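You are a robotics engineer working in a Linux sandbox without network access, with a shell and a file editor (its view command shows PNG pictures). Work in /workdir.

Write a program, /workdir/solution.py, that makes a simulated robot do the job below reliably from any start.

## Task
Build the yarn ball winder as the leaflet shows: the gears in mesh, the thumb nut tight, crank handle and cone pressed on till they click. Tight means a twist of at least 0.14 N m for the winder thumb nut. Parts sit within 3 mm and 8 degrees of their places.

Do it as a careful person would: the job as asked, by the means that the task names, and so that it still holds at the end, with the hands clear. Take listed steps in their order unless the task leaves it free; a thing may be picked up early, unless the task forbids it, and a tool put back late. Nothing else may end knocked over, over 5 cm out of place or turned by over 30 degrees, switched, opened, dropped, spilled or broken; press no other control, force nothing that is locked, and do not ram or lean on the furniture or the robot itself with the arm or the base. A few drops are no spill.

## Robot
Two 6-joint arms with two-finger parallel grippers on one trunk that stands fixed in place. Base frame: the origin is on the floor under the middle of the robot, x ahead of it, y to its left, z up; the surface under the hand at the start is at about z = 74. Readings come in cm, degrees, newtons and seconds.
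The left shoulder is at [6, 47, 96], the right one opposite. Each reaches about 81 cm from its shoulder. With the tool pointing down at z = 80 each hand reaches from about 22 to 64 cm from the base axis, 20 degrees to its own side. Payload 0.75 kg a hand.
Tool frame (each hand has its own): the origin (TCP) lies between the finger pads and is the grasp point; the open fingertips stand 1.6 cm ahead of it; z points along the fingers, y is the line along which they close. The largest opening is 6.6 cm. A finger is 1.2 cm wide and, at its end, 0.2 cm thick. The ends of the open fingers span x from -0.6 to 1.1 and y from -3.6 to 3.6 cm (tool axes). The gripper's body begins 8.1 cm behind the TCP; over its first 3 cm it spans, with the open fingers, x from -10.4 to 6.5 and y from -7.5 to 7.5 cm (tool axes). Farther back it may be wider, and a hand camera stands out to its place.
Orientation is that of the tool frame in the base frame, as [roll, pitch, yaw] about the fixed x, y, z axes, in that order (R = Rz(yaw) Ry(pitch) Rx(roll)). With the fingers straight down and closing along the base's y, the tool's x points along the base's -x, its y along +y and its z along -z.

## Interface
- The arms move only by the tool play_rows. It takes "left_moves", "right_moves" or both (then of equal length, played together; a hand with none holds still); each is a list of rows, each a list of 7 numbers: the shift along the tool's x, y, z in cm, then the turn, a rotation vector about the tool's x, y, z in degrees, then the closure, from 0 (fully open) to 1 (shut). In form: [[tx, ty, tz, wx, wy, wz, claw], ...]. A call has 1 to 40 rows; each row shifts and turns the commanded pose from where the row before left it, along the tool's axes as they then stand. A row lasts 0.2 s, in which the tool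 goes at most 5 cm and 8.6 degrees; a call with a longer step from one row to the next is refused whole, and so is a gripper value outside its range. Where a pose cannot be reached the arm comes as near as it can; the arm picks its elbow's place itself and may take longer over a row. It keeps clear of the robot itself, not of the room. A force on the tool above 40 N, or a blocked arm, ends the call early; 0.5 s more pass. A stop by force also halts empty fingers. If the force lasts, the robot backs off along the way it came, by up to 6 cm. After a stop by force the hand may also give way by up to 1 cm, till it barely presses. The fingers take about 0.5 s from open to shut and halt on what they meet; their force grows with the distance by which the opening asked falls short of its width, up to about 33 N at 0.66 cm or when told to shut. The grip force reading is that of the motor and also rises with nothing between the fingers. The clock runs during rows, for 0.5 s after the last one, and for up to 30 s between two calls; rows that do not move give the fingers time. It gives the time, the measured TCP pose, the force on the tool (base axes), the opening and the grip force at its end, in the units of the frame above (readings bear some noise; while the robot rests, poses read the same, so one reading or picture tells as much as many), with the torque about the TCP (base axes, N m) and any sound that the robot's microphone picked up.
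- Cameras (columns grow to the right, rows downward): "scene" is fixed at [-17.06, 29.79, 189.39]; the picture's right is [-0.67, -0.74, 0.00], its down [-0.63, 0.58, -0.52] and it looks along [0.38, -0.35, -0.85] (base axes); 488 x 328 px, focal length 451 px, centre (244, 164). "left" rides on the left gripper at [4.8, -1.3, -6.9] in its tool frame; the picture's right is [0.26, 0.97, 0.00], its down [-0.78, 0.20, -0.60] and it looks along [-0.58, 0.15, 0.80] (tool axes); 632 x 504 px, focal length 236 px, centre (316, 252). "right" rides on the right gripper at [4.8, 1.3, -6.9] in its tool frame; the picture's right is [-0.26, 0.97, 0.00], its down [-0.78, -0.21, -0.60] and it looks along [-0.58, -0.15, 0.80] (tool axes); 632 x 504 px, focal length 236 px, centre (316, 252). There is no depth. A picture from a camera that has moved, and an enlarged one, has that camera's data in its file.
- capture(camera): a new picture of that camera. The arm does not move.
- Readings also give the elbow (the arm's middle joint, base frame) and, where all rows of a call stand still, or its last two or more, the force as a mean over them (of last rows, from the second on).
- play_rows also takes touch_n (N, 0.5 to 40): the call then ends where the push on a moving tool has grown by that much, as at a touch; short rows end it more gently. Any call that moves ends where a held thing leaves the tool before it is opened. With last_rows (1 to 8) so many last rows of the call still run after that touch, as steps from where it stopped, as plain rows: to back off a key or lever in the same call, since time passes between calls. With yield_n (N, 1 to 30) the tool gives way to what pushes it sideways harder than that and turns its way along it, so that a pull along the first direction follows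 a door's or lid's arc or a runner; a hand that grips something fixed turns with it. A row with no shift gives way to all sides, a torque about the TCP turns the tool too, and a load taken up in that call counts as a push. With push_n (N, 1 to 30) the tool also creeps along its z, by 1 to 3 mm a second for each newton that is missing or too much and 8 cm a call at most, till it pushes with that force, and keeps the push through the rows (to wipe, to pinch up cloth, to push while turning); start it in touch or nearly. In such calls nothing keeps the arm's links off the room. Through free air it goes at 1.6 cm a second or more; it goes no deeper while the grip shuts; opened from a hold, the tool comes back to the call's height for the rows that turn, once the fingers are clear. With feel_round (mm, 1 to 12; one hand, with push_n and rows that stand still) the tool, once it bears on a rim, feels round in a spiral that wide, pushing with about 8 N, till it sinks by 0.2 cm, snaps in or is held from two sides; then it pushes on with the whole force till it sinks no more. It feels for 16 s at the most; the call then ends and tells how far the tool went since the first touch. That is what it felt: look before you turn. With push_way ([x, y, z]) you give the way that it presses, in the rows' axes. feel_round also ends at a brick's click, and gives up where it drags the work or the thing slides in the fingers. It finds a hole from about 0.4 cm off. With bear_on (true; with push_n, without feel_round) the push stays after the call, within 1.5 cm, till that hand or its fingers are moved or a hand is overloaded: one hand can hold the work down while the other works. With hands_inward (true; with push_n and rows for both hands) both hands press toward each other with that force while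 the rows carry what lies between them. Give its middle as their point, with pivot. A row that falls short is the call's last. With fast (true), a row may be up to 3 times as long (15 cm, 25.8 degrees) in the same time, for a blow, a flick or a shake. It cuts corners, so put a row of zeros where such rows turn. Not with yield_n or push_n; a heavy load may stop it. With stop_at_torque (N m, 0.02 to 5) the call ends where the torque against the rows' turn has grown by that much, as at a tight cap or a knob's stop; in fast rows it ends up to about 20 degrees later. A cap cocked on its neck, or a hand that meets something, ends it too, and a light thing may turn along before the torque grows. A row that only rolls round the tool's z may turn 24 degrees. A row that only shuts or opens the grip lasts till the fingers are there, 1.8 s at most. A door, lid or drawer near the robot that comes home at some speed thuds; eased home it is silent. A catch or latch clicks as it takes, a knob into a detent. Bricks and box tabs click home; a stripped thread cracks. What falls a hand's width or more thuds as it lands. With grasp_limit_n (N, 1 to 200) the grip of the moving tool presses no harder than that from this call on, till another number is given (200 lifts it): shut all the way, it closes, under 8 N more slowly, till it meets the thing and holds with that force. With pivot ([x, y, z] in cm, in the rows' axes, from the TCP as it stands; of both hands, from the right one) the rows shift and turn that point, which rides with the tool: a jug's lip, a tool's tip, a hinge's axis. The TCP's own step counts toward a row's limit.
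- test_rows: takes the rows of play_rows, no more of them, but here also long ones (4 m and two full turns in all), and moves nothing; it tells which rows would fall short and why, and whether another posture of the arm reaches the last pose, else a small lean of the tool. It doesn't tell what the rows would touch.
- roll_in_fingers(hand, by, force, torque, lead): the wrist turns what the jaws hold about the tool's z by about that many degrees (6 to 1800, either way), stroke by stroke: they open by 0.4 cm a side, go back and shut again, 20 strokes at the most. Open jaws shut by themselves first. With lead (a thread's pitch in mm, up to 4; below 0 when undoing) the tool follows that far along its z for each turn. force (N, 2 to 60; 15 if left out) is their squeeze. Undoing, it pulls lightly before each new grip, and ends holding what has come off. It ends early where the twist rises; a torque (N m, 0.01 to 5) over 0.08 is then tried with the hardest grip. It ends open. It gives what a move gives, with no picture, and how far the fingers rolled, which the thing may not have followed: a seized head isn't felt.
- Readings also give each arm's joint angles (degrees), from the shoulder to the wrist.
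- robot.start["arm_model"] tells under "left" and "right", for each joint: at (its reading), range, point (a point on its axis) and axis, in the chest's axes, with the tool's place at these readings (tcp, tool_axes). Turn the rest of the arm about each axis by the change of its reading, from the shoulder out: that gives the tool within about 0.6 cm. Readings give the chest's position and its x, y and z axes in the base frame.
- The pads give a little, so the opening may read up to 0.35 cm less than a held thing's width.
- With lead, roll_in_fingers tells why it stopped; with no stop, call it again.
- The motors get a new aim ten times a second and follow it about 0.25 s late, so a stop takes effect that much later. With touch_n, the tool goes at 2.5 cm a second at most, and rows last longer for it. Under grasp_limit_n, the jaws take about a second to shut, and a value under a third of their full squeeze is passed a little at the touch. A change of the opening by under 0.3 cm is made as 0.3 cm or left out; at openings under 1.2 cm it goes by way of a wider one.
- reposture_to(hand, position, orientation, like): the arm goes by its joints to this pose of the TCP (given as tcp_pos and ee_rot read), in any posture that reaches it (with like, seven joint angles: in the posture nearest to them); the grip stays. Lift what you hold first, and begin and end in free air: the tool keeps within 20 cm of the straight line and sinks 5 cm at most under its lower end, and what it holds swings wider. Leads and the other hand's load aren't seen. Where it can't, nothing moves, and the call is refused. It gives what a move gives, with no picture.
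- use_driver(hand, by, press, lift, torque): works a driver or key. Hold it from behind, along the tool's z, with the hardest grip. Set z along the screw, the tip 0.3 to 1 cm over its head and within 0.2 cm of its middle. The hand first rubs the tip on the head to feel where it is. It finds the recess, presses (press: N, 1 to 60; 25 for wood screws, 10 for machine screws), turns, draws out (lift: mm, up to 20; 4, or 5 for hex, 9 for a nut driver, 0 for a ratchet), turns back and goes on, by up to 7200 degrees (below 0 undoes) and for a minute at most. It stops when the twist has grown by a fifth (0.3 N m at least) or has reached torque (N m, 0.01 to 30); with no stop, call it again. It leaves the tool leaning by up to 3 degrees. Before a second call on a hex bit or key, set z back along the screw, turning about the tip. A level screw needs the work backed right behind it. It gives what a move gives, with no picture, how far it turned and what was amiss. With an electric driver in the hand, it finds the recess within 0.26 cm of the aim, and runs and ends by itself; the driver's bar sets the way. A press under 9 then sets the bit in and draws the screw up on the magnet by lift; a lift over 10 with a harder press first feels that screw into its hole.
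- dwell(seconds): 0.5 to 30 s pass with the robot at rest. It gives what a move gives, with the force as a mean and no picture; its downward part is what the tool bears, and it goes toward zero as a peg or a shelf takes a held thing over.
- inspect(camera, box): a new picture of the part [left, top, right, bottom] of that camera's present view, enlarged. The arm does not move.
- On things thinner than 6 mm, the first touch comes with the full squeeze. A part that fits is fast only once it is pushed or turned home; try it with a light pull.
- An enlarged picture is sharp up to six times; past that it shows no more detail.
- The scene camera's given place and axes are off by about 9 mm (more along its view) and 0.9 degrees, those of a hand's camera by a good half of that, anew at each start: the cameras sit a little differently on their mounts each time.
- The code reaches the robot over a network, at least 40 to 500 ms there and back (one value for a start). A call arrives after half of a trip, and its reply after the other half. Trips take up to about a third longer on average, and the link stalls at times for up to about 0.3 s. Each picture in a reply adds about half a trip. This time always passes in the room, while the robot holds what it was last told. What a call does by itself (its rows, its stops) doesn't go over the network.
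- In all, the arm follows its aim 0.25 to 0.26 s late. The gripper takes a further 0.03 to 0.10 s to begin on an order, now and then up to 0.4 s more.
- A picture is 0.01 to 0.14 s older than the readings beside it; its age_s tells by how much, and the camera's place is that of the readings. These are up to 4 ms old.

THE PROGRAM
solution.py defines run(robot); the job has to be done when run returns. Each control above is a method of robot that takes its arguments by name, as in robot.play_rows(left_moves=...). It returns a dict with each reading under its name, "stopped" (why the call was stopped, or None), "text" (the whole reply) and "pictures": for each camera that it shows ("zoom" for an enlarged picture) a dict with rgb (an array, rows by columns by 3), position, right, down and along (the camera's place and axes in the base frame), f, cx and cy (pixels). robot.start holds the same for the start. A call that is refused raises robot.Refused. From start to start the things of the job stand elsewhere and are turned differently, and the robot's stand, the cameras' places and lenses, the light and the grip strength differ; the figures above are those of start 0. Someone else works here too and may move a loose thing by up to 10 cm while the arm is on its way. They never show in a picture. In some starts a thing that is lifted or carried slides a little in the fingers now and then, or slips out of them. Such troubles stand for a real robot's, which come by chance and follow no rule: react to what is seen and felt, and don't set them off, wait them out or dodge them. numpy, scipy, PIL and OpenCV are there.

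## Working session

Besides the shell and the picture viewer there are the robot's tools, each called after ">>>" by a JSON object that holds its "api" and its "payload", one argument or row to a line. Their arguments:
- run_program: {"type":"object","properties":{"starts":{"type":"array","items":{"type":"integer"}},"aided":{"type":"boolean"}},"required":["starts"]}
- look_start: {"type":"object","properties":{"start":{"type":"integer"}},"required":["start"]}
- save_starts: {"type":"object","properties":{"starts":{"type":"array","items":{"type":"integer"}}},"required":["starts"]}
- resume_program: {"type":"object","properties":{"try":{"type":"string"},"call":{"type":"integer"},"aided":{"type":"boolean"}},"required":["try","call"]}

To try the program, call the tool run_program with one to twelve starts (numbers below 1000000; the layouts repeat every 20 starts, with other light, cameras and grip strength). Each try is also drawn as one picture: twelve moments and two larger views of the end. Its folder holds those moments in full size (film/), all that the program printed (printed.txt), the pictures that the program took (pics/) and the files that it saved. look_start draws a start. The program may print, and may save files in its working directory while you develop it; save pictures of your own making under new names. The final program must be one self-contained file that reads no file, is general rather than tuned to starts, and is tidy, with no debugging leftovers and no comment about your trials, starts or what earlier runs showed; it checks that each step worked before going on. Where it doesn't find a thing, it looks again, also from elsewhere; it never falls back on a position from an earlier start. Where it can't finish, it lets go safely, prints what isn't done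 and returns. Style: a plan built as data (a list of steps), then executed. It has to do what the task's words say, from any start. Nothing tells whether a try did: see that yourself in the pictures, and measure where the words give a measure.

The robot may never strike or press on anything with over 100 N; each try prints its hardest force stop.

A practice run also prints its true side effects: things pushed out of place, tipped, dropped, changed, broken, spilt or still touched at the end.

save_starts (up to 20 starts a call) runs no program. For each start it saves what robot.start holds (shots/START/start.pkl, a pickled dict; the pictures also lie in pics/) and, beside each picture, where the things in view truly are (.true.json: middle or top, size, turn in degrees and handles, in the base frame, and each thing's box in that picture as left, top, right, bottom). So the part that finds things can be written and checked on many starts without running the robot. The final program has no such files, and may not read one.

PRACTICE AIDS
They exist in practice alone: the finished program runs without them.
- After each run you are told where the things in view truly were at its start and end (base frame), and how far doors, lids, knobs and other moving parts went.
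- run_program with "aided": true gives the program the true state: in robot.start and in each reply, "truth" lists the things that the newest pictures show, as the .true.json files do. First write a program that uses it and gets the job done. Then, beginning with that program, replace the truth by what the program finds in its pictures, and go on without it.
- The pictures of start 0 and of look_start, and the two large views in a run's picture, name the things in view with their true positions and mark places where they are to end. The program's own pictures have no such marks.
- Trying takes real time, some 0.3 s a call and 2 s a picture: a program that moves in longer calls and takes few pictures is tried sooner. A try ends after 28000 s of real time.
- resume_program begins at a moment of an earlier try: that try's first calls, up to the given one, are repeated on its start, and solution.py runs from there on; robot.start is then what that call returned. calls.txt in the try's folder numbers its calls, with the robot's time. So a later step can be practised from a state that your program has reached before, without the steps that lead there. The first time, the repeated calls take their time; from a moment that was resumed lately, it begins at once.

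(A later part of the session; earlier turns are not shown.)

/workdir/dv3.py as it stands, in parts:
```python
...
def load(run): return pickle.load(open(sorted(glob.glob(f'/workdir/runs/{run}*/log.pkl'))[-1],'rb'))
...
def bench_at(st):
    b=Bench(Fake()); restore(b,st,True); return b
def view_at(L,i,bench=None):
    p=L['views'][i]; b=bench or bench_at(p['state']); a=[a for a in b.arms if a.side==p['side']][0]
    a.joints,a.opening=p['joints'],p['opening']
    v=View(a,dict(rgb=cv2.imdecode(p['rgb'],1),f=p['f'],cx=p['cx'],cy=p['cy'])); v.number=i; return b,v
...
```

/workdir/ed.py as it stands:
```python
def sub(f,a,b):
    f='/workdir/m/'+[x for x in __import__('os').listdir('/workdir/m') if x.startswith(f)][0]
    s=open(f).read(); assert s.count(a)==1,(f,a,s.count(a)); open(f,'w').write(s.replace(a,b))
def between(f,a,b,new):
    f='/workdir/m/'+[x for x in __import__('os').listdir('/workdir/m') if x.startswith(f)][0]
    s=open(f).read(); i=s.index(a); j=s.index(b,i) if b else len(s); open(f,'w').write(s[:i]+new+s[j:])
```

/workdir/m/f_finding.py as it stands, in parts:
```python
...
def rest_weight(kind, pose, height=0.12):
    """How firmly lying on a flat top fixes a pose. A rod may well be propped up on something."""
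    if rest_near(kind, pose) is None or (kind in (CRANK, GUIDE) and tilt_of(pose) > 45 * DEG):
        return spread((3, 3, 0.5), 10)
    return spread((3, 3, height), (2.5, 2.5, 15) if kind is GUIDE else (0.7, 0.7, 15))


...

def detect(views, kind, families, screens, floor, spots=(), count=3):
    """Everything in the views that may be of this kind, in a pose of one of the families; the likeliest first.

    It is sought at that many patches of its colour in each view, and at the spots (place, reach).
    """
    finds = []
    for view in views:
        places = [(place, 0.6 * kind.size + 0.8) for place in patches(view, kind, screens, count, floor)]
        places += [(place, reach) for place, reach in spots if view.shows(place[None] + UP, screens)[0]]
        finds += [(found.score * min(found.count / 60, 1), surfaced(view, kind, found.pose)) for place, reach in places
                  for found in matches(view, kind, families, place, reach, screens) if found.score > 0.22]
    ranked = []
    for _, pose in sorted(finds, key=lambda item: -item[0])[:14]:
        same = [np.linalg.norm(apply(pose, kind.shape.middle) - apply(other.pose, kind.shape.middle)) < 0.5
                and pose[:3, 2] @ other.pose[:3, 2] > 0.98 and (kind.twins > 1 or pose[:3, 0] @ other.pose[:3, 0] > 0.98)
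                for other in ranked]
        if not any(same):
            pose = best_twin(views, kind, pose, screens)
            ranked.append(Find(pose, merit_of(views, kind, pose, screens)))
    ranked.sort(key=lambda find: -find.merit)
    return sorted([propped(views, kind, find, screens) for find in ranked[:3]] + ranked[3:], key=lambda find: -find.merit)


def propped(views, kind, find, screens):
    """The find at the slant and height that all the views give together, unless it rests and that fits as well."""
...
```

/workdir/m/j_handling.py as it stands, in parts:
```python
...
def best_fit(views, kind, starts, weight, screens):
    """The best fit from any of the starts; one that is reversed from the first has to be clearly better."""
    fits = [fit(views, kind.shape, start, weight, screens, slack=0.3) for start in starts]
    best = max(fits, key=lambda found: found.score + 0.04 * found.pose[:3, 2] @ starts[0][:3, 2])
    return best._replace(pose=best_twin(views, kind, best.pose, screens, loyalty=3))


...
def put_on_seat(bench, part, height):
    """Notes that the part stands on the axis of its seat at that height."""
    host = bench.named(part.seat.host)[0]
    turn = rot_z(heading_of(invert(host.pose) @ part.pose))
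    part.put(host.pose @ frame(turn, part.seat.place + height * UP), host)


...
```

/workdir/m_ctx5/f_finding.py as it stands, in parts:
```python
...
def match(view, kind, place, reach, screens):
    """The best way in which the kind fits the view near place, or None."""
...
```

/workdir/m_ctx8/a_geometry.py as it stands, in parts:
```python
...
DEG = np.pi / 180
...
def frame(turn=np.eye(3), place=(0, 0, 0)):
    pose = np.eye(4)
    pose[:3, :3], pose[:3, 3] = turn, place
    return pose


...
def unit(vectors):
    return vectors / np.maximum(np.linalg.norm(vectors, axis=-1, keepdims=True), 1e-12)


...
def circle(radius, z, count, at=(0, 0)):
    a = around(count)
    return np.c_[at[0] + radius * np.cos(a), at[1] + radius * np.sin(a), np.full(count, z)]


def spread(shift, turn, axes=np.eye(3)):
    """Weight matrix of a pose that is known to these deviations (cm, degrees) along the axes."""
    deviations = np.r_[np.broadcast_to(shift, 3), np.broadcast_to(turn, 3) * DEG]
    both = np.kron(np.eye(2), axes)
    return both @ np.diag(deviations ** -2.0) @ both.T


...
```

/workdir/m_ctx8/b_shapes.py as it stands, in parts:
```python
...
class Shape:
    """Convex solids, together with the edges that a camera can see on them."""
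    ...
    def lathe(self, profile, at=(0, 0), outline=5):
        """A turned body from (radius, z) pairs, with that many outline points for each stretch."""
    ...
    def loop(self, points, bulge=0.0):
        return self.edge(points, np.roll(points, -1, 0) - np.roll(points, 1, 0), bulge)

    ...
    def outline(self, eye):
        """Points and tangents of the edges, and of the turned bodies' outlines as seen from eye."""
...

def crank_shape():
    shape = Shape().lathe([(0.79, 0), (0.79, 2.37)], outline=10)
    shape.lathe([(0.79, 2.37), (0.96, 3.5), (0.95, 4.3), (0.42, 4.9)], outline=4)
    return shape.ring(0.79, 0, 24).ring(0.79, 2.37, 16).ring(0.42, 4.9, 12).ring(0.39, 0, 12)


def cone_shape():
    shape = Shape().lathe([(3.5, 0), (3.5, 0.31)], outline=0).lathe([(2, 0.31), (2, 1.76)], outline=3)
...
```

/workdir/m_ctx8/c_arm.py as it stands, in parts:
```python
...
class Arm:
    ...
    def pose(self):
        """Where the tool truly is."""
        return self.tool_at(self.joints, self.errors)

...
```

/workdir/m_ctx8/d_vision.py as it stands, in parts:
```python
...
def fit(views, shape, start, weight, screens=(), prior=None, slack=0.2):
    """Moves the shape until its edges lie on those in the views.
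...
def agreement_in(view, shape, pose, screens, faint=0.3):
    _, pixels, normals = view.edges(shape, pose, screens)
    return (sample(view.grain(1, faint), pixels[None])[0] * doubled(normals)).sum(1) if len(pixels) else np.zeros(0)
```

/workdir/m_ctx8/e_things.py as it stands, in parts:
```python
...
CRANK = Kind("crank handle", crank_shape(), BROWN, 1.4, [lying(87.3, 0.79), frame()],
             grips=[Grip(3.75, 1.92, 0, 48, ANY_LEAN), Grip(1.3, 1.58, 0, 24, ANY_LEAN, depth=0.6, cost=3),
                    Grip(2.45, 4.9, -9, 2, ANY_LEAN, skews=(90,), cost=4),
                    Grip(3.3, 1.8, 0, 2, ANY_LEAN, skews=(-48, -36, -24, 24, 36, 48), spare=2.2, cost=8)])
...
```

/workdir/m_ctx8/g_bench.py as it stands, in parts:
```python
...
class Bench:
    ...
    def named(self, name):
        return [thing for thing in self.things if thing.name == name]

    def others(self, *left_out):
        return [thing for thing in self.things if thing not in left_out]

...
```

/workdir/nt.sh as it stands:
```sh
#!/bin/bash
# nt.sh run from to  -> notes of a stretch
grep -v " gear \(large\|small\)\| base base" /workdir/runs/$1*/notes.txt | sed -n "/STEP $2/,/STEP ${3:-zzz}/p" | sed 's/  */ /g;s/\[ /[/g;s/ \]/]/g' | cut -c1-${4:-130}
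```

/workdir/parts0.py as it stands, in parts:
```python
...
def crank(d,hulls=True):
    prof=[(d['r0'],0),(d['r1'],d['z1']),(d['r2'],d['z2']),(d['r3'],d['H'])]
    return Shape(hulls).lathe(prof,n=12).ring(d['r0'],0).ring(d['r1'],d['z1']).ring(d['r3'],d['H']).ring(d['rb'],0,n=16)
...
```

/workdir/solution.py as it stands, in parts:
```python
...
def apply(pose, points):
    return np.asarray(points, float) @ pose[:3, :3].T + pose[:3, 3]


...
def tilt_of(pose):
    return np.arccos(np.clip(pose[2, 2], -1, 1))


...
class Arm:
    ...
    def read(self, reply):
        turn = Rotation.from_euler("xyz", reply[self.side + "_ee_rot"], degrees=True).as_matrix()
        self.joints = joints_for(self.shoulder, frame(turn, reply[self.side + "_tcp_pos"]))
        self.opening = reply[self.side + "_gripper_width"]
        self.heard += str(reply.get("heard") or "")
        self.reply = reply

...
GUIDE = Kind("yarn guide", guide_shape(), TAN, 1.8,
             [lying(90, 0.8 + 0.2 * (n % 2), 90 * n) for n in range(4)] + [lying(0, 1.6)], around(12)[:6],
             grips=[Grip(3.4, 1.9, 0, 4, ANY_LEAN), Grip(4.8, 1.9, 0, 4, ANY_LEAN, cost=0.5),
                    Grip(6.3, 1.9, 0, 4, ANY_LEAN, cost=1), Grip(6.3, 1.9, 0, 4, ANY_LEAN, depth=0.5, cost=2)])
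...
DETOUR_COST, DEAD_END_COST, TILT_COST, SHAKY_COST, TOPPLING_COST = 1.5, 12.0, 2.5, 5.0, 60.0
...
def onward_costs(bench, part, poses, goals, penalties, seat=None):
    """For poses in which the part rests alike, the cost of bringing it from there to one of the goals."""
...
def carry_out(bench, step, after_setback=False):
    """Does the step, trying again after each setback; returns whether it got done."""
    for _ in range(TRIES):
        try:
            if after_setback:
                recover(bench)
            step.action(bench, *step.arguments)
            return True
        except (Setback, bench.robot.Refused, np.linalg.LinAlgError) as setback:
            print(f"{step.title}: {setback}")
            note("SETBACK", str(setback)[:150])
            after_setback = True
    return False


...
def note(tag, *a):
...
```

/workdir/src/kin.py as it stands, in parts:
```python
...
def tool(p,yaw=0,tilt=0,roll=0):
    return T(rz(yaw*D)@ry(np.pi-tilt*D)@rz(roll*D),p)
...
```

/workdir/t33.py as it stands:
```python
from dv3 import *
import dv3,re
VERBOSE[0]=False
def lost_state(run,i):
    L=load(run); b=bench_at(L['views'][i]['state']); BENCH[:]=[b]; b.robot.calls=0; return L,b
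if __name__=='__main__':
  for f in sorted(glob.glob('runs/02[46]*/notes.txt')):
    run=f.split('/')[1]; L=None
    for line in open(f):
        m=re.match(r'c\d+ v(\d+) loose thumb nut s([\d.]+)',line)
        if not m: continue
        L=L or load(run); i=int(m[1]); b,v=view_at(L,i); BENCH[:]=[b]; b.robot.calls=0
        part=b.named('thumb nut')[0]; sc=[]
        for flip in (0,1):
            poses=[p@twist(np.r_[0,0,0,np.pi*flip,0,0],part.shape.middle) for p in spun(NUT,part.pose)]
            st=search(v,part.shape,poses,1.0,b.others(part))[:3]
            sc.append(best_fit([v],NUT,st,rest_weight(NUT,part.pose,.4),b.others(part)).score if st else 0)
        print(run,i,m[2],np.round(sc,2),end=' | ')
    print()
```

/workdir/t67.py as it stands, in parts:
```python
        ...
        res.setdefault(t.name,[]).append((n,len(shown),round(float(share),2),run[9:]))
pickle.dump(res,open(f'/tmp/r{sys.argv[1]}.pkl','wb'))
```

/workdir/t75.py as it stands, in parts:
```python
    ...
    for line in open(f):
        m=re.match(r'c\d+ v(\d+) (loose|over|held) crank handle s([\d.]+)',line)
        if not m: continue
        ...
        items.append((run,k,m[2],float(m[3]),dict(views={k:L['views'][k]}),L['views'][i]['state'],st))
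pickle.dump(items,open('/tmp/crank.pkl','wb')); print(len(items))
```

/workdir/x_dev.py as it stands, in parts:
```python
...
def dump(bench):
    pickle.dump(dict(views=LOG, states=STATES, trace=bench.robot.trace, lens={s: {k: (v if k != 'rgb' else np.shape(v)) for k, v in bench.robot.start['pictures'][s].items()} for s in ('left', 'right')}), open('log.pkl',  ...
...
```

View /workdir/v/m.png

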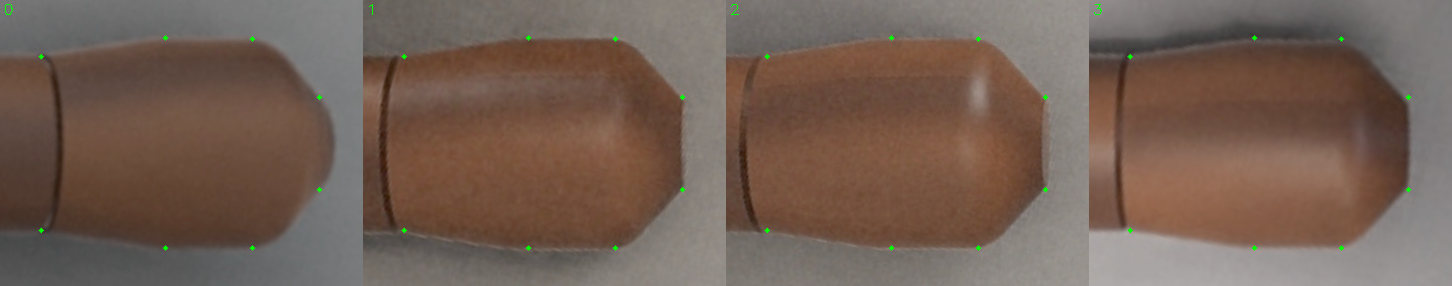

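```bash
cd /workdir; cat > t77.py <<'E'
from t33 import *
items=pickle.load(open('/tmp/crank.pkl','rb'))
def mk(rings,n=16,rho=0.3):
    s=crank_shape()
    for z in rings:
        s.loop(circle(0.96-rho,z,n),rho).loop(circle(0.96-rho,z,n),-rho)
    return s
shapes=[crank_shape(),mk([4.25],24),mk([3.5,4.25]),mk([3.5,4.25],24)]
res={}
for run,k,tag,s,L,st0,st in items[int(sys.argv[1])::2]:
    b=bench_at(st); p=b.named('crank handle')[0]
    _,v=view_at(L,k,b); sc=b.others(p)
    ang=np.arccos(unit(v.eye-p.middle)@p.pose[:3,2])/DEG
    out=[]
    for sh in shapes:
        if tag=='over':
            if not p.seat: break
            put_on_seat(b,p,p.seat.catch); seat=p.seat
            starts=[p.pose@frame(place=(0,0,h-seat.catch)) for h in np.arange(0,seat.depth,.1)]
            starts.sort(key=lambda pose:-agreement_in(v,sh,pose,sc).sum())
            f=best_fit([v],CRANK._replace(shape=sh),starts[:5],spread((0.05,0.05,0.5),(1,1,5)),sc)
            out.append((f.score,f.pose[2,3]-p.pose[2,3]+seat.catch))
        else:
            f=fit([v],sh,p.pose,spread(.3,5) if tag=='held' else rest_weight(CRANK,p.pose,.4),sc,slack=.3)
            out.append((f.score,np.linalg.norm((f.pose-p.pose)[:3,3])))
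    else: res.setdefault(tag,[]).append((ang,np.array(out),run,k))
pickle.dump(res,open(f'/tmp/r{sys.argv[1]}.pkl','wb'))
E
(python t77.py 0 & python t77.py 1; wait); cat > t78.py <<'E'
import pickle,numpy as np
np.set_printoptions(precision=2,suppress=True,linewidth=200)
R=[pickle.load(open(f'/tmp/r{i}.pkl','rb')) for i in (0,1)]
for tag in R[0]:
    r=R[0][tag]+R[1][tag]
    for lo,hi in ((0,15),(15,30),(30,60),(60,180)):
        a=np.array([x[1] for x in r if lo<=x[0]<hi])
        if len(a): print(tag,lo,hi,len(a),'score',a[...,0].mean(0),'min',a[...,0].min(0),'val',np.median(a[...,1],0),'sd',a[...,1].std(0),'max',a[...,1].max(0))
E
python t78.py
```

```text
loose 0 15 13 score [0.25 0.31 0.29 0.3 ] min [-0.   -0.05 -0.03 -0.01] val [0.02 0.1  0.11 0.11] sd [0.26 0.44 0.43 0.53] max [0.79 1.67 1.2  1.58]
loose 15 30 113 score [0.41 0.45 0.43 0.43] min [-0.02 -0.01  0.   -0.04] val [0.03 0.18 0.17 0.18] sd [0.3  0.33 0.31 0.34] max [1.41 1.57 1.29 1.71]
loose 30 60 89 score [0.41 0.41 0.41 0.4 ] min [0.01 0.04 0.02 0.07] val [0.23 0.23 0.24 0.23] sd [0.39 0.36 0.36 0.36] max [1.34 1.31 1.35 1.34]
loose 60 180 69 score [0.53 0.52 0.52 0.52] min [0.06 0.05 0.06 0.05] val [0.01 0.02 0.02 0.02] sd [0.46 0.39 0.36 0.39] max [2.55 2.25 2.07 2.25]
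held 0 15 13 score [0.43 0.41 0.45 0.42] min [0.19 0.05 0.12 0.08] val [0.34 0.34 0.37 0.33] sd [0.28 0.34 0.33 0.34] max [0.89 1.06 0.97 1.06]
held 15 30 103 score [0.49 0.48 0.48 0.46] min [0.12 0.11 0.05 0.06] val [0.02 0.14 0.1  0.15] sd [0.2  0.18 0.19 0.19] max [0.8  0.71 0.82 0.72]
held 30 60 127 score [0.58 0.58 0.58 0.55] min [0.01 0.02 0.05 0.01] val [0.01 0.04 0.02 0.04] sd [0.18 0.19 0.19 0.19] max [1.08 1.09 1.09 1.09]
held 60 180 33 score [0.44 0.46 0.45 0.45] min [0.02 0.03 0.02 0.02] val [0.07 0.07 0.1  0.07] sd [0.21 0.23 0.2  0.23] max [0.78 0.89 0.77 0.89]
over 0 15 8 score [0.38 0.5  0.47 0.5 ] min [0.31 0.46 0.41 0.46] val [ 0.05 -0.03 -0.   -0.02] sd [0.27 0.04 0.04 0.04] max [0.68 0.01 0.05 0.02]
over 15 30 57 score [0.48 0.54 0.52 0.53] min [0.34 0.42 0.4  0.42] val [0.12 0.06 0.07 0.06] sd [0.1  0.05 0.05 0.05] max [0.52 0.14 0.17 0.15]
over 30 60 4 score [0.54 0.55 0.54 0.55] min [0. 0. 0. 0.] val [0.18 0.17 0.18 0.17] sd [0.08 0.08 0.08 0.08] max [0.19 0.18 0.18 0.18]
```

```bash
cd /workdir; cat > t77.py <<'E'
from t33 import *
items=pickle.load(open('/tmp/crank.pkl','rb'))
def mk(rings,r,n=16,rho=0.3):
    s=crank_shape()
    for z in rings:
        s.loop(circle(r-rho,z,n),rho).loop(circle(r-rho,z,n),-rho)
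    return s
shapes=[crank_shape(),mk([3.5,4.25],.96),mk([3.5,4.25],.945),mk([3.5,4.2],.95),mk([4.2],.95,20)]
res={}
for run,k,tag,s,L,st0,st in items[int(sys.argv[1])::2]:
    if tag=='loose': continue
    b=bench_at(st); p=b.named('crank handle')[0]
    _,v=view_at(L,k,b); sc=b.others(p)
    ang=np.arccos(unit(v.eye-p.middle)@p.pose[:3,2])/DEG
    out=[]; p0=None
    for sh in shapes:
        if tag=='over':
            if not p.seat: break
            put_on_seat(b,p,p.seat.catch); seat=p.seat
            starts=[p.pose@frame(place=(0,0,h-seat.catch)) for h in np.arange(0,seat.depth,.1)]
            starts.sort(key=lambda pose:-agreement_in(v,sh,pose,sc).sum())
            f=best_fit([v],CRANK._replace(shape=sh),starts[:5],spread((0.05,0.05,0.5),(1,1,5)),sc)
            out.append((f.score,f.pose[2,3]-p.pose[2,3]+seat.catch,0,0,0))
        else:
            if p.carrier is None or not p.seat: break
            c=v.tool[:3,1]; ap=np.r_[0,0,0,np.cross(p.pose[:3,2],c)]/(0.7*DEG)
            f=fit([v],sh,p.pose,spread(.3,5)+np.outer(ap,ap),sc,slack=.3)
            p0=f.pose if p0 is None else p0
            d=(f.pose-p0)[:3,3]@v.tool[:3,:3]
            out.append((f.score,*d,(f.pose-p0)[:3,2]@v.tool[:3,0]/DEG))
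    else: res.setdefault(tag,[]).append((ang,np.array(out),run,k))
pickle.dump(res,open(f'/tmp/r{sys.argv[1]}.pkl','wb'))
E
(python t77.py 0 & python t77.py 1; wait); cat > t78.py <<'E'
import pickle,numpy as np
np.set_printoptions(precision=2,suppress=True,linewidth=200)
R=[pickle.load(open(f'/tmp/r{i}.pkl','rb')) for i in (0,1)]
for tag in R[0]:
    r=R[0][tag]+R[1][tag]
    for lo,hi in ((0,30),(30,180)):
        a=np.array([x[1] for x in r if lo<=x[0]<hi])
        if len(a): print(tag,lo,hi,len(a)); print(np.c_[np.median(a,0),a.std(0)])
E
python t78.py
```

```text
held 0 30 42
[[ 0.58  0.    0.    0.    0.    0.08  0.    0.    0.    0.  ]
 [ 0.56  0.    0.   -0.    0.02  0.09  0.03  0.01  0.09  0.34]
 [ 0.58  0.    0.   -0.    0.05  0.08  0.02  0.01  0.08  0.26]
 [ 0.59  0.    0.    0.   -0.03  0.08  0.02  0.01  0.07  0.21]
 [ 0.58 -0.    0.    0.   -0.02  0.08  0.02  0.01  0.08  0.38]]
held 30 180 72
[[ 0.62  0.    0.    0.    0.    0.05  0.    0.    0.    0.  ]
 [ 0.61 -0.    0.   -0.    0.    0.05  0.02  0.01  0.06  0.34]
 [ 0.62  0.    0.   -0.    0.02  0.05  0.02  0.01  0.06  0.32]
 [ 0.62 -0.   -0.    0.   -0.01  0.05  0.02  0.01  0.05  0.32]
 [ 0.61 -0.   -0.    0.   -0.02  0.05  0.01  0.01  0.04  0.27]]
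over 0 30 65
[[0.47 0.12 0.   0.   0.   0.07 0.13 0.   0.   0.  ]
 [0.51 0.07 0.   0.   0.   0.06 0.05 0.   0.   0.  ]
 [0.52 0.17 0.   0.   0.   0.07 0.04 0.   0.   0.  ]
 [0.5  0.16 0.   0.   0.   0.07 0.05 0.   0.   0.  ]
 [0.52 0.15 0.   0.   0.   0.06 0.05 0.   0.   0.  ]]
over 30 180 4
[[0.71 0.18 0.   0.   0.   0.31 0.08 0.   0.   0.  ]
 [0.72 0.18 0.   0.   0.   0.31 0.08 0.   0.   0.  ]
 [0.72 0.18 0.   0.   0.   0.31 0.08 0.   0.   0.  ]
 [0.72 0.18 0.   0.   0.   0.31 0.08 0.   0.   0.  ]
 [0.72 0.18 0.   0.   0.   0.31 0.08 0.   0.   0.  ]]
```

```bash
cd /workdir; cat > e6.py <<'E'
from ed import *
sub('b_', '''def crank_shape():
    shape = Shape().lathe([(0.79, 0), (0.79, 2.37)], outline=10)
    shape.lathe([(0.79, 2.37), (0.96, 3.5), (0.95, 4.3), (0.42, 4.9)], outline=4)
''', '''def crank_shape():
    """The knob's two shoulders are rounded; they show only where they form its outline."""
    shape = Shape().lathe([(0.79, 0), (0.79, 2.37)], outline=10)
    shape.lathe([(0.79, 2.37), (0.96, 3.5), (0.95, 4.3), (0.42, 4.9)], outline=4)
    for z, bulge in product((3.5, 4.2), (-0.3, 0.3)):
        shape.loop(circle(0.65, z, 16), bulge)
''')
E
python e6.py; ./nt.sh 034_start80 cone yarn; cat runs/03[0-4]*/notes.txt | grep -E " over " | awk '{k=$4; for(i=5;i<=NF;i++) if($i ~ /^s0|^s-0/){s=substr($i,2); break}; print k, s, $NF}' | python -c "
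import sys,numpy as np
d={}
for l in sys.stdin:
    k,s,h=l.split(); d.setdefault(k,[]).append((float(s),float(h)))
for k,a in d.items():
    a=np.array(a); print(k,len(a),np.quantile(a[:,0],[0,.02,.1,.5]).round(2),np.quantile(a[:,1],[0,.02,.1,.5,.9,.98,1]).round(2))"
```

```text
c365 v128 STEP cone pressed on to the small gear
c365 v128 move cone right take table 50 52 2.17 4.72 [53.17 -17.41 76.49] [48.5 -37. 74.] 0
c369 v129 loose cone s0.74 n133 d[-0.2 -0.05 -0.01] [-0.1 0. 0.2]
c371 v130 loose cone s0.72 n122 d[0. -0. 0.02] [0.1 -0. 0.1]
c372 v130 arrive [0.06 -0.02 0.1]
c373 v130 grip 3.31 3.42
c375 v131 held cone s0.68 n75 d[0.02 -0.11 -0.02] [-1. 0.3 0.]
c375 v131 move cone right held table 50 51 1.32 4.60 [52.61 -17.65 77.7] [51. -37. 74.] 0
c378 v132 held cone s0.68 n75 d[-0.01 0.01 -0.02] [-0.2 0. 0.]
c380 v132 down [0.32 0.05 0.14] [0.39 -0.04 -0.31]
c384 v133 loose cone s0.66 n134 d[0.37 0.11 -0.03] [-0.3 -0. -0.]
c384 v133 move cone right take seat 0 0 0.17 4.72 [51.37 -36.89 78.42] [38.63 -8.83 79.11] 0
c388 v134 loose cone s0.75 n135 d[0.08 -0.06 0.02] [0.2 0.3 -0.7]
c390 v135 loose cone s0.74 n135 d[-0.02 0.01 0.01] [0. -0.1 -0.]
c391 v135 arrive [0.03 -0.07 -0.06]
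c392 v135 grip 3.42 3.42
c394 v136 held cone s0.73 n122 d[-0.01 -0.06 -0.02] [-0.1 0.3 0.]
c394 v136 move cone right held seat 0 0 0.16 4.70 [51.43 -36.98 79.94] [38.63 -8.83 79.11] 0
c396 v137 held cone s0.76 n122 d[-0. 0. 0.] [0. 0. -0.]
c397 v138 miss [0.12 -0.09 0.02] [-0.1 -0.04 -0.06]
c400 v138 lined [-0.05 0.01 2.12]
c402 v139 held cone s0.77 n122 d[-0. -0. -0.] [0. -0. 0.]
c403 v140 lower 1.20 [-0.02 -0.06 1.08] [-0.03 -0.06 0.02] [-3.4 -3.8 2.2]
c405 v141 held cone s0.76 n122 d[-0. -0. 0.] [0. 0.1 0.]
c406 v142 lower 0.00 [0.04 0.06 0.22] [0.23 0.07 -0.05] [-0.3 -0.3 6.8]
c411 v144 over cone s0.78 n134 d[0.03 0.04 0.08] [-0.1 -0. 0.] 0.28
c414 v146 over cone s0.76 n135 d[0.03 0.04 0.08] [-0. -0. 0.] 0.28
c421 v146 push 8 [0.29 0.46 0.21] None
c422 v146 push 12 [0.32 0.49 0.2] None
c423 v146 push 15 [0.35 0.52 0.21] None
c424 v146 push 18 [0.38 0.52 0.22] None
c425 v146 push 21 [0.42 0.55 0.22] None
c426 v146 push 24 [0.44 0.57 0.21] None
c427 v146 push 27 [0.46 0.62 0.19] None
c428 v146 push 30 [0.48 0.63 0.19] None
c429 v146 push 30 [0.5 0.63 0.19] None
c432 v146 SETBACK the cone has not clicked
c435 v148 over cone s0.78 n132 d[-0.06 -0.01 0.11] [-0.1 -0.1 0.] 0.31
c438 v150 over cone s0.77 n133 d[-0.04 -0.02 0.09] [-0.1 0. 0.] 0.29
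c443 v150 push 8 [0.16 0.25 0.19] None
c444 v150 push 12 [0.26 0.36 0.2] None
c445 v150 push 15 [0.3 0.44 0.17] None
c446 v150 push 18 [0.42 0.52 0.11] None
c447 v150 push 21 [0.41 0.5 0.07] snap None
c450 v150 STEP yarn guide in its slotTraceback (most recent call last):
  File "<string>", line 5, in <module>
    k,s,h=l.split(); d.setdefault(k,[]).append((float(s),float(h)))
                                                         ~~~~~^^^
ValueError: could not convert string to float: 'parts'
```

```bash
cd /workdir; cat > t79.py <<'E'
import re,glob,numpy as np,sys
np.set_printoptions(precision=2,suppress=True,linewidth=200)
d={}
for f in glob.glob(sys.argv[1]+'/notes.txt'):
    for l in open(f):
        m=re.match(r'c\d+ v\d+ (loose|held|over|gear) (.*?) s(-?[\d.]+) n',l)
        if m: d.setdefault((m[1],m[2]),[]).append((float(m[3]),float(l.split()[-1]) if m[1]=='over' else 0))
for k,a in sorted(d.items()):
    a=np.array(a); print(k,len(a),np.quantile(a[:,0],[.02,.05,.1,.5]),np.quantile(a[:,1],[0,.02,.1,.5,.9,.98,1]) if k[0]=='over' else '')
E
python t79.py 'runs/03[0-4]*'
```

```text
('gear', 'large gear') 1288 [0.   0.   0.   0.73] 
('gear', 'small gear') 1141 [0.   0.   0.   0.62] 
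('held', 'cone') 282 [0.5  0.56 0.61 0.72] 
('held', 'crank handle') 287 [0.38 0.44 0.48 0.62] 
('held', 'large gear') 168 [0.67 0.7  0.72 0.76] 
('held', 'small gear') 176 [0.45 0.49 0.51 0.59] 
('held', 'spacer') 388 [0.68 0.69 0.71 0.76] 
('held', 'thumb nut') 180 [0.35 0.36 0.41 0.53] 
('held', 'yarn guide') 288 [0.23 0.36 0.55 0.72] 
('loose', 'cone') 243 [0.59 0.62 0.64 0.7 ] 
('loose', 'crank handle') 294 [0.31 0.41 0.46 0.61] 
('loose', 'large gear') 82 [0.66 0.74 0.76 0.83] 
('loose', 'small gear') 108 [0.58 0.6  0.61 0.66] 
('loose', 'spacer') 249 [0.01 0.59 0.66 0.75] 
('loose', 'thumb nut') 143 [0.32 0.39 0.45 0.59] 
('loose', 'yarn guide') 92 [0.39 0.56 0.61 0.71] 
('over', 'cone') 72 [0.08 0.62 0.69 0.74] [0.27 0.27 0.28 0.33 0.37 1.43 1.99]
('over', 'crank handle') 69 [0.32 0.34 0.36 0.47] [-0.15 -0.03  0.01  0.11  0.21  0.48  0.63]
('over', 'large gear') 37 [0.03 0.05 0.07 0.81] [-0.23 -0.16 -0.03  0.    0.67  3.89  4.16]
('over', 'small gear') 31 [0.58 0.59 0.61 0.65] [-0.12 -0.1  -0.08 -0.03  0.01  0.03  0.04]
('over', 'spacer') 83 [0.02 0.03 0.04 0.77] [-0.44  0.04  0.06  0.1   3.29  3.85  4.02]
('over', 'thumb nut') 372 [0.06 0.1  0.39 0.61] [-0.84 -0.74 -0.17  0.33  0.85  0.91  1.36]
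('over', 'yarn guide') 40 [0.03 0.04 0.11 0.72] [-0.5  -0.19  0.1   0.15  0.61  1.32  1.33]
```

```bash
cd /workdir; grep -E "(loose|over) thumb nut s0\.(2[0-9]|3[0-9]|4[0-2])" runs/03[0-4]*/notes.txt | sed 's/  */ /g;s/\[ /[/g;s/ \]/]/g;s/runs.//;s/.notes.txt//' | cut -c1-120
```

```text
032_start65:c273 v105 loose thumb nut s0.37 n95 d[-0.01 -0.19 -0.26] [0.3 0.1 -0.1]
032_start66:c627 v197 over thumb nut s0.42 n66 d[-0.05 0.09 -1.49] [-0.7 -0.4 8.] -0.66
032_start66:c654 v201 over thumb nut s0.39 n70 d[-0.11 -0.05 -1.48] [0.7 -0.4 3.7] -0.65
032_start66:c681 v205 over thumb nut s0.41 n68 d[-0.1 -0.03 -1.47] [0.5 -0.2 3.9] -0.64
032_start66:c709 v209 over thumb nut s0.39 n68 d[-0.07 -0.06 -1.52] [0.6 -0.6 -4.] -0.69
032_start66:c735 v213 over thumb nut s0.39 n70 d[-0.09 -0.05 -1.48] [0.4 -0.5 -4.] -0.65
032_start66:c761 v217 over thumb nut s0.39 n67 d[-0.05 -0.04 -1.61] [0.1 -0.5 -0.] -0.78
032_start66:c787 v221 over thumb nut s0.42 n68 d[-0.08 -0.04 -1.53] [0.5 -0.6 3.8] -0.70
032_start66:c813 v225 over thumb nut s0.40 n67 d[-0.11 -0.04 -1.47] [0.6 -0.7 7.7] -0.64
032_start66:c839 v229 over thumb nut s0.40 n70 d[-0.1 -0.05 -1.41] [0.4 -0.7 7.9] -0.58
032_start66:c867 v233 over thumb nut s0.42 n68 d[-0.08 -0.05 -1.56] [0.4 -0.7 0.1] -0.73
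032_start66:c893 v237 over thumb nut s0.40 n69 d[-0.06 -0.05 -1.54] [0.3 -0.5 4.1] -0.71
032_start66:c919 v241 over thumb nut s0.40 n66 d[-0.07 -0.04 -1.58] [0.3 -0.6 7.9] -0.75
032_start66:c945 v245 over thumb nut s0.39 n69 d[-0.1 -0.05 -1.47] [0.3 -0.1 -4.] -0.64
032_start66:c972 v249 over thumb nut s0.40 n70 d[-0.12 -0.05 -1.42] [0.6 -0.4 7.8] -0.59
032_start66:c1001 v255 over thumb nut s0.41 n72 d[-0.1 -0.05 -1.42] [0.4 -0.3 4.] -0.59
032_start66:c1028 v259 over thumb nut s0.39 n67 d[-0.06 -0.06 -1.62] [0.1 -0.5 -4.] -0.79
032_start66:c1055 v263 over thumb nut s0.40 n67 d[-0.06 -0.05 -1.57] [0.2 -0.7 8.1] -0.74
032_start66:c1082 v267 over thumb nut s0.42 n67 d[-0.07 -0.05 -1.54] [0.4 -0.6 8.] -0.71
032_start66:c1108 v271 over thumb nut s0.39 n71 d[-0.1 -0.05 -1.46] [0.5 -0.2 -4.1] -0.63
032_start66:c1135 v275 over thumb nut s0.42 n70 d[-0.12 -0.04 -1.45] [0.5 -0.4 3.8] -0.62
032_start66:c1163 v279 over thumb nut s0.40 n71 d[-0.12 -0.06 -1.39] [0.4 -0.9 -0.1] -0.56
032_start66:c1190 v283 over thumb nut s0.39 n69 d[-0.09 -0.06 -1.46] [0.3 -0.3 4.] -0.63
032_start66:c1216 v287 over thumb nut s0.41 n66 d[-0.05 -0.05 -1.57] [0.2 -0.5 8.1] -0.74
032_start66:c1242 v291 over thumb nut s0.37 n65 d[-0.06 -0.02 -1.65] [0.5 -0.5 0.1] -0.82
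032_start66:c1268 v295 over thumb nut s0.42 n69 d[-0.09 -0.04 -1.5] [0.4 -0.2 -4.1] -0.67
032_start66:c1320 v303 over thumb nut s0.42 n71 d[-0.1 -0.05 -1.43] [0.5 -0.5 7.9] -0.60
032_start66:c1323 v305 over thumb nut s0.41 n70 d[-0.11 -0.05 -1.42] [0.3 -0.4 4.] -0.59
032_start66:c1351 v309 over thumb nut s0.41 n67 d[-0.08 -0.05 -1.6] [0.5 -0.6 -0.] -0.77
032_start66:c1377 v313 over thumb nut s0.40 n66 d[-0.06 -0.04 -1.54] [0.3 -0.5 4.] -0.71
032_start66:c1403 v317 over thumb nut s0.36 n65 d[-0.05 -0.02 -1.67] [0.7 -0.4 0.3] -0.84
032_start66:c1457 v332 loose thumb nut s0.42 n103 d[0.08 0.14 0.21] [0.6 3.7 -0.2]
032_start66:c1459 v333 loose thumb nut s0.36 n98 d[-0.05 -0.02 -0.13] [0.5 -7.5 -0.6]
032_start66:c1479 v338 loose thumb nut s0.39 n102 d[-0.07 -0. 0.14] [-3.4 1.6 -0.1]
033_start72:c224 v86 loose thumb nut s0.38 n101 d[-0.02 0.04 -0.2] [-0.6 -0.3 -0.4]
033_start72:c236 v89 loose thumb nut s0.42 n104 d[0.34 0.16 0.23] [-0.5 -0.3 0.]
033_start72:c240 v90 loose thumb nut s0.42 n102 d[0. -0. -0.05] [-0. -0. 0.8]
033_start72:c242 v91 loose thumb nut s0.37 n103 d[-0.03 0.05 -0.05] [0. 0. -0.4]
033_start72:c254 v94 loose thumb nut s0.42 n103 d[0.41 -0.14 -0.05] [-0.5 -0.7 -7.3]
```

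```bash
cd /workdir; cat > e7.py <<'E'
from ed import *
sub('w_', '''        except (Setback, bench.robot.Refused, np.linalg.LinAlgError) as setback:
''', '''        except Exception as setback:  # whatever it is, the hands still have to end up clear
''')
sub('w_', '''            note("SETBACK", str(setback)[:150])
''', '''            note("SETBACK", str(setback)[:150] if isinstance(setback, Setback) else traceback.format_exc())
''')
E
python e7.py; cat > final.sh <<'E'
#!/bin/bash
cd /workdir && cat m/[a-w]_*.py | grep -v '^ *note(' > solution.py && python -m py_compile solution.py
E
chmod +x final.sh; ./final.sh; wc solution.py; awk 'length>120{print FILENAME": "FNR": "length": "$0}' solution.py; cat > t80.py <<'E'
import ast,re,collections
src=open('solution.py').read(); tree=ast.parse(src)
loads=collections.Counter(n.id for n in ast.walk(tree) if isinstance(n,ast.Name) and isinstance(n.ctx,ast.Load))
attrs=collections.Counter(n.attr for n in ast.walk(tree) if isinstance(n,ast.Attribute) and isinstance(n.ctx,ast.Load))
for n in tree.body:
    names=[n.name] if isinstance(n,(ast.FunctionDef,ast.ClassDef)) else [x.id for t in getattr(n,'targets',[]) for x in ast.walk(t) if isinstance(x,ast.Name)]
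    for x in names:
        if not loads[x]: print('unused',x)
    if isinstance(n,ast.ClassDef):
        for m in n.body:
            if isinstance(m,ast.FunctionDef) and not attrs[m.name] and m.name!='__init__': print('unused method',m.name)
for n in ast.walk(tree):
    if isinstance(n,ast.Attribute) and isinstance(n.ctx,ast.Store) and not attrs[n.attr]: print('unused attr',n.attr)
    if isinstance(n,ast.FunctionDef):
        L={x.id for x in ast.walk(n) if isinstance(x,ast.Name) and isinstance(x.ctx,ast.Load)}
        S={x.id for x in ast.walk(n) if isinstance(x,ast.Name) and isinstance(x.ctx,ast.Store)}|{a.arg for a in n.args.args}
        if S-L-{'_','self'}: print(n.name,S-L-{'_','self'})
import builtins
defined={x.id for x in ast.walk(tree) if isinstance(x,ast.Name) and isinstance(x.ctx,ast.Store)}|{x.name for x in ast.walk(tree) if isinstance(x,(ast.FunctionDef,ast.ClassDef,ast.ExceptHandler))}|{a.arg for a in ast.walk(tree) if isinstance(a,ast.arg)}|{(a.asname or a.name) for a in ast.walk(tree) if isinstance(a,ast.alias)}|set(dir(builtins))
print('undefined',set(loads)-defined)
for i,(a,b,c,d) in enumerate(zip(*[src.split('\n')[k:] for k in range(4)])):
    if d.startswith('# -----') and not (b=='' and c=='' and a!=''): print('spacing',i+4,d)
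E
python t80.py; grep -n "open(\|pickle\|truth\|note\b" solution.py
```

```text
  2267  13754 109066 solution.py
solution.py: 994: 121:                 and pose[:3, 2] @ other.pose[:3, 2] > 0.98 and (kind.twins > 1 or pose[:3, 0] @ other.pose[:3, 0] > 0.98)
solution.py: 1000: 122:     return sorted([propped(views, kind, find, screens) for find in ranked[:3]] + ranked[3:], key=lambda find: -find.merit)
solution.py: 1674: 123:             onward = np.minimum(onward, onward_costs(bench, part, poses, goals[easiest], penalties[easiest] + DETOUR_COST))
solution.py: 1691: 121:     reluctance = 0.5 + DETOUR_COST * max(part.halts - 1, 0) + 14 * (part.kind is GUIDE and tilt_of(part.pose) < 45 * DEG)
unused run
any_turn {'bench'}
either_way {'bench'}
pin_outwards {'bench'}
undefined set()
spacing 844 # ---------------------------------------------------------------- finding things
```

```bash
cd /workdir; cat > e8.py <<'E'
from ed import *
sub('f_', '''        same = [np.linalg.norm(apply(pose, kind.shape.middle) - apply(other.pose, kind.shape.middle)) < 0.5
                and pose[:3, 2] @ other.pose[:3, 2] > 0.98 and (kind.twins > 1 or pose[:3, 0] @ other.pose[:3, 0] > 0.98)
                for other in ranked]
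        if not any(same):
''', '''        if not any(alike(kind, pose, other.pose) for other in ranked):
''')
sub('f_', '''def detect(views''', '''def alike(kind, a, b):
    return (np.linalg.norm(apply(a, kind.shape.middle) - apply(b, kind.shape.middle)) < 0.5
            and a[:3, 2] @ b[:3, 2] > 0.98 and (kind.twins > 1 or a[:3, 0] @ b[:3, 0] > 0.98))


def detect(views''')
sub('f_', '''    return sorted([propped(views, kind, find, screens) for find in ranked[:3]] + ranked[3:], key=lambda find: -find.merit)
''', '''    ranked[:3] = [propped(views, kind, find, screens) for find in ranked[:3]]
    return sorted(ranked, key=lambda find: -find.merit)
''')
sub('i_', '''            onward = np.minimum(onward, onward_costs(bench, part, poses, goals[easiest], penalties[easiest] + DETOUR_COST))
''', '''            by_detour = onward_costs(bench, part, poses, goals[easiest], penalties[easiest] + DETOUR_COST)
            onward = np.minimum(onward, by_detour)
''')
sub('i_', '''    reluctance = 0.5 + DETOUR_COST * max(part.halts - 1, 0) + 14 * (part.kind is GUIDE and tilt_of(part.pose) < 45 * DEG)
''', '''    standing_guide = part.kind is GUIDE and tilt_of(part.pose) < 45 * DEG
    reluctance = 0.5 + DETOUR_COST * max(part.halts - 1, 0) + 14 * standing_guide
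''')
s=open('m/f_finding.py').read(); open('m/f_finding.py','w').write('\n'+s)
E
python e8.py; ./final.sh; python t80.py;  awk 'length>120' solution.py; cp solution.py final_v1.py; python -c "import solution"
```

```text
unused run
any_turn {'bench'}
either_way {'bench'}
pin_outwards {'bench'}
undefined set()
```

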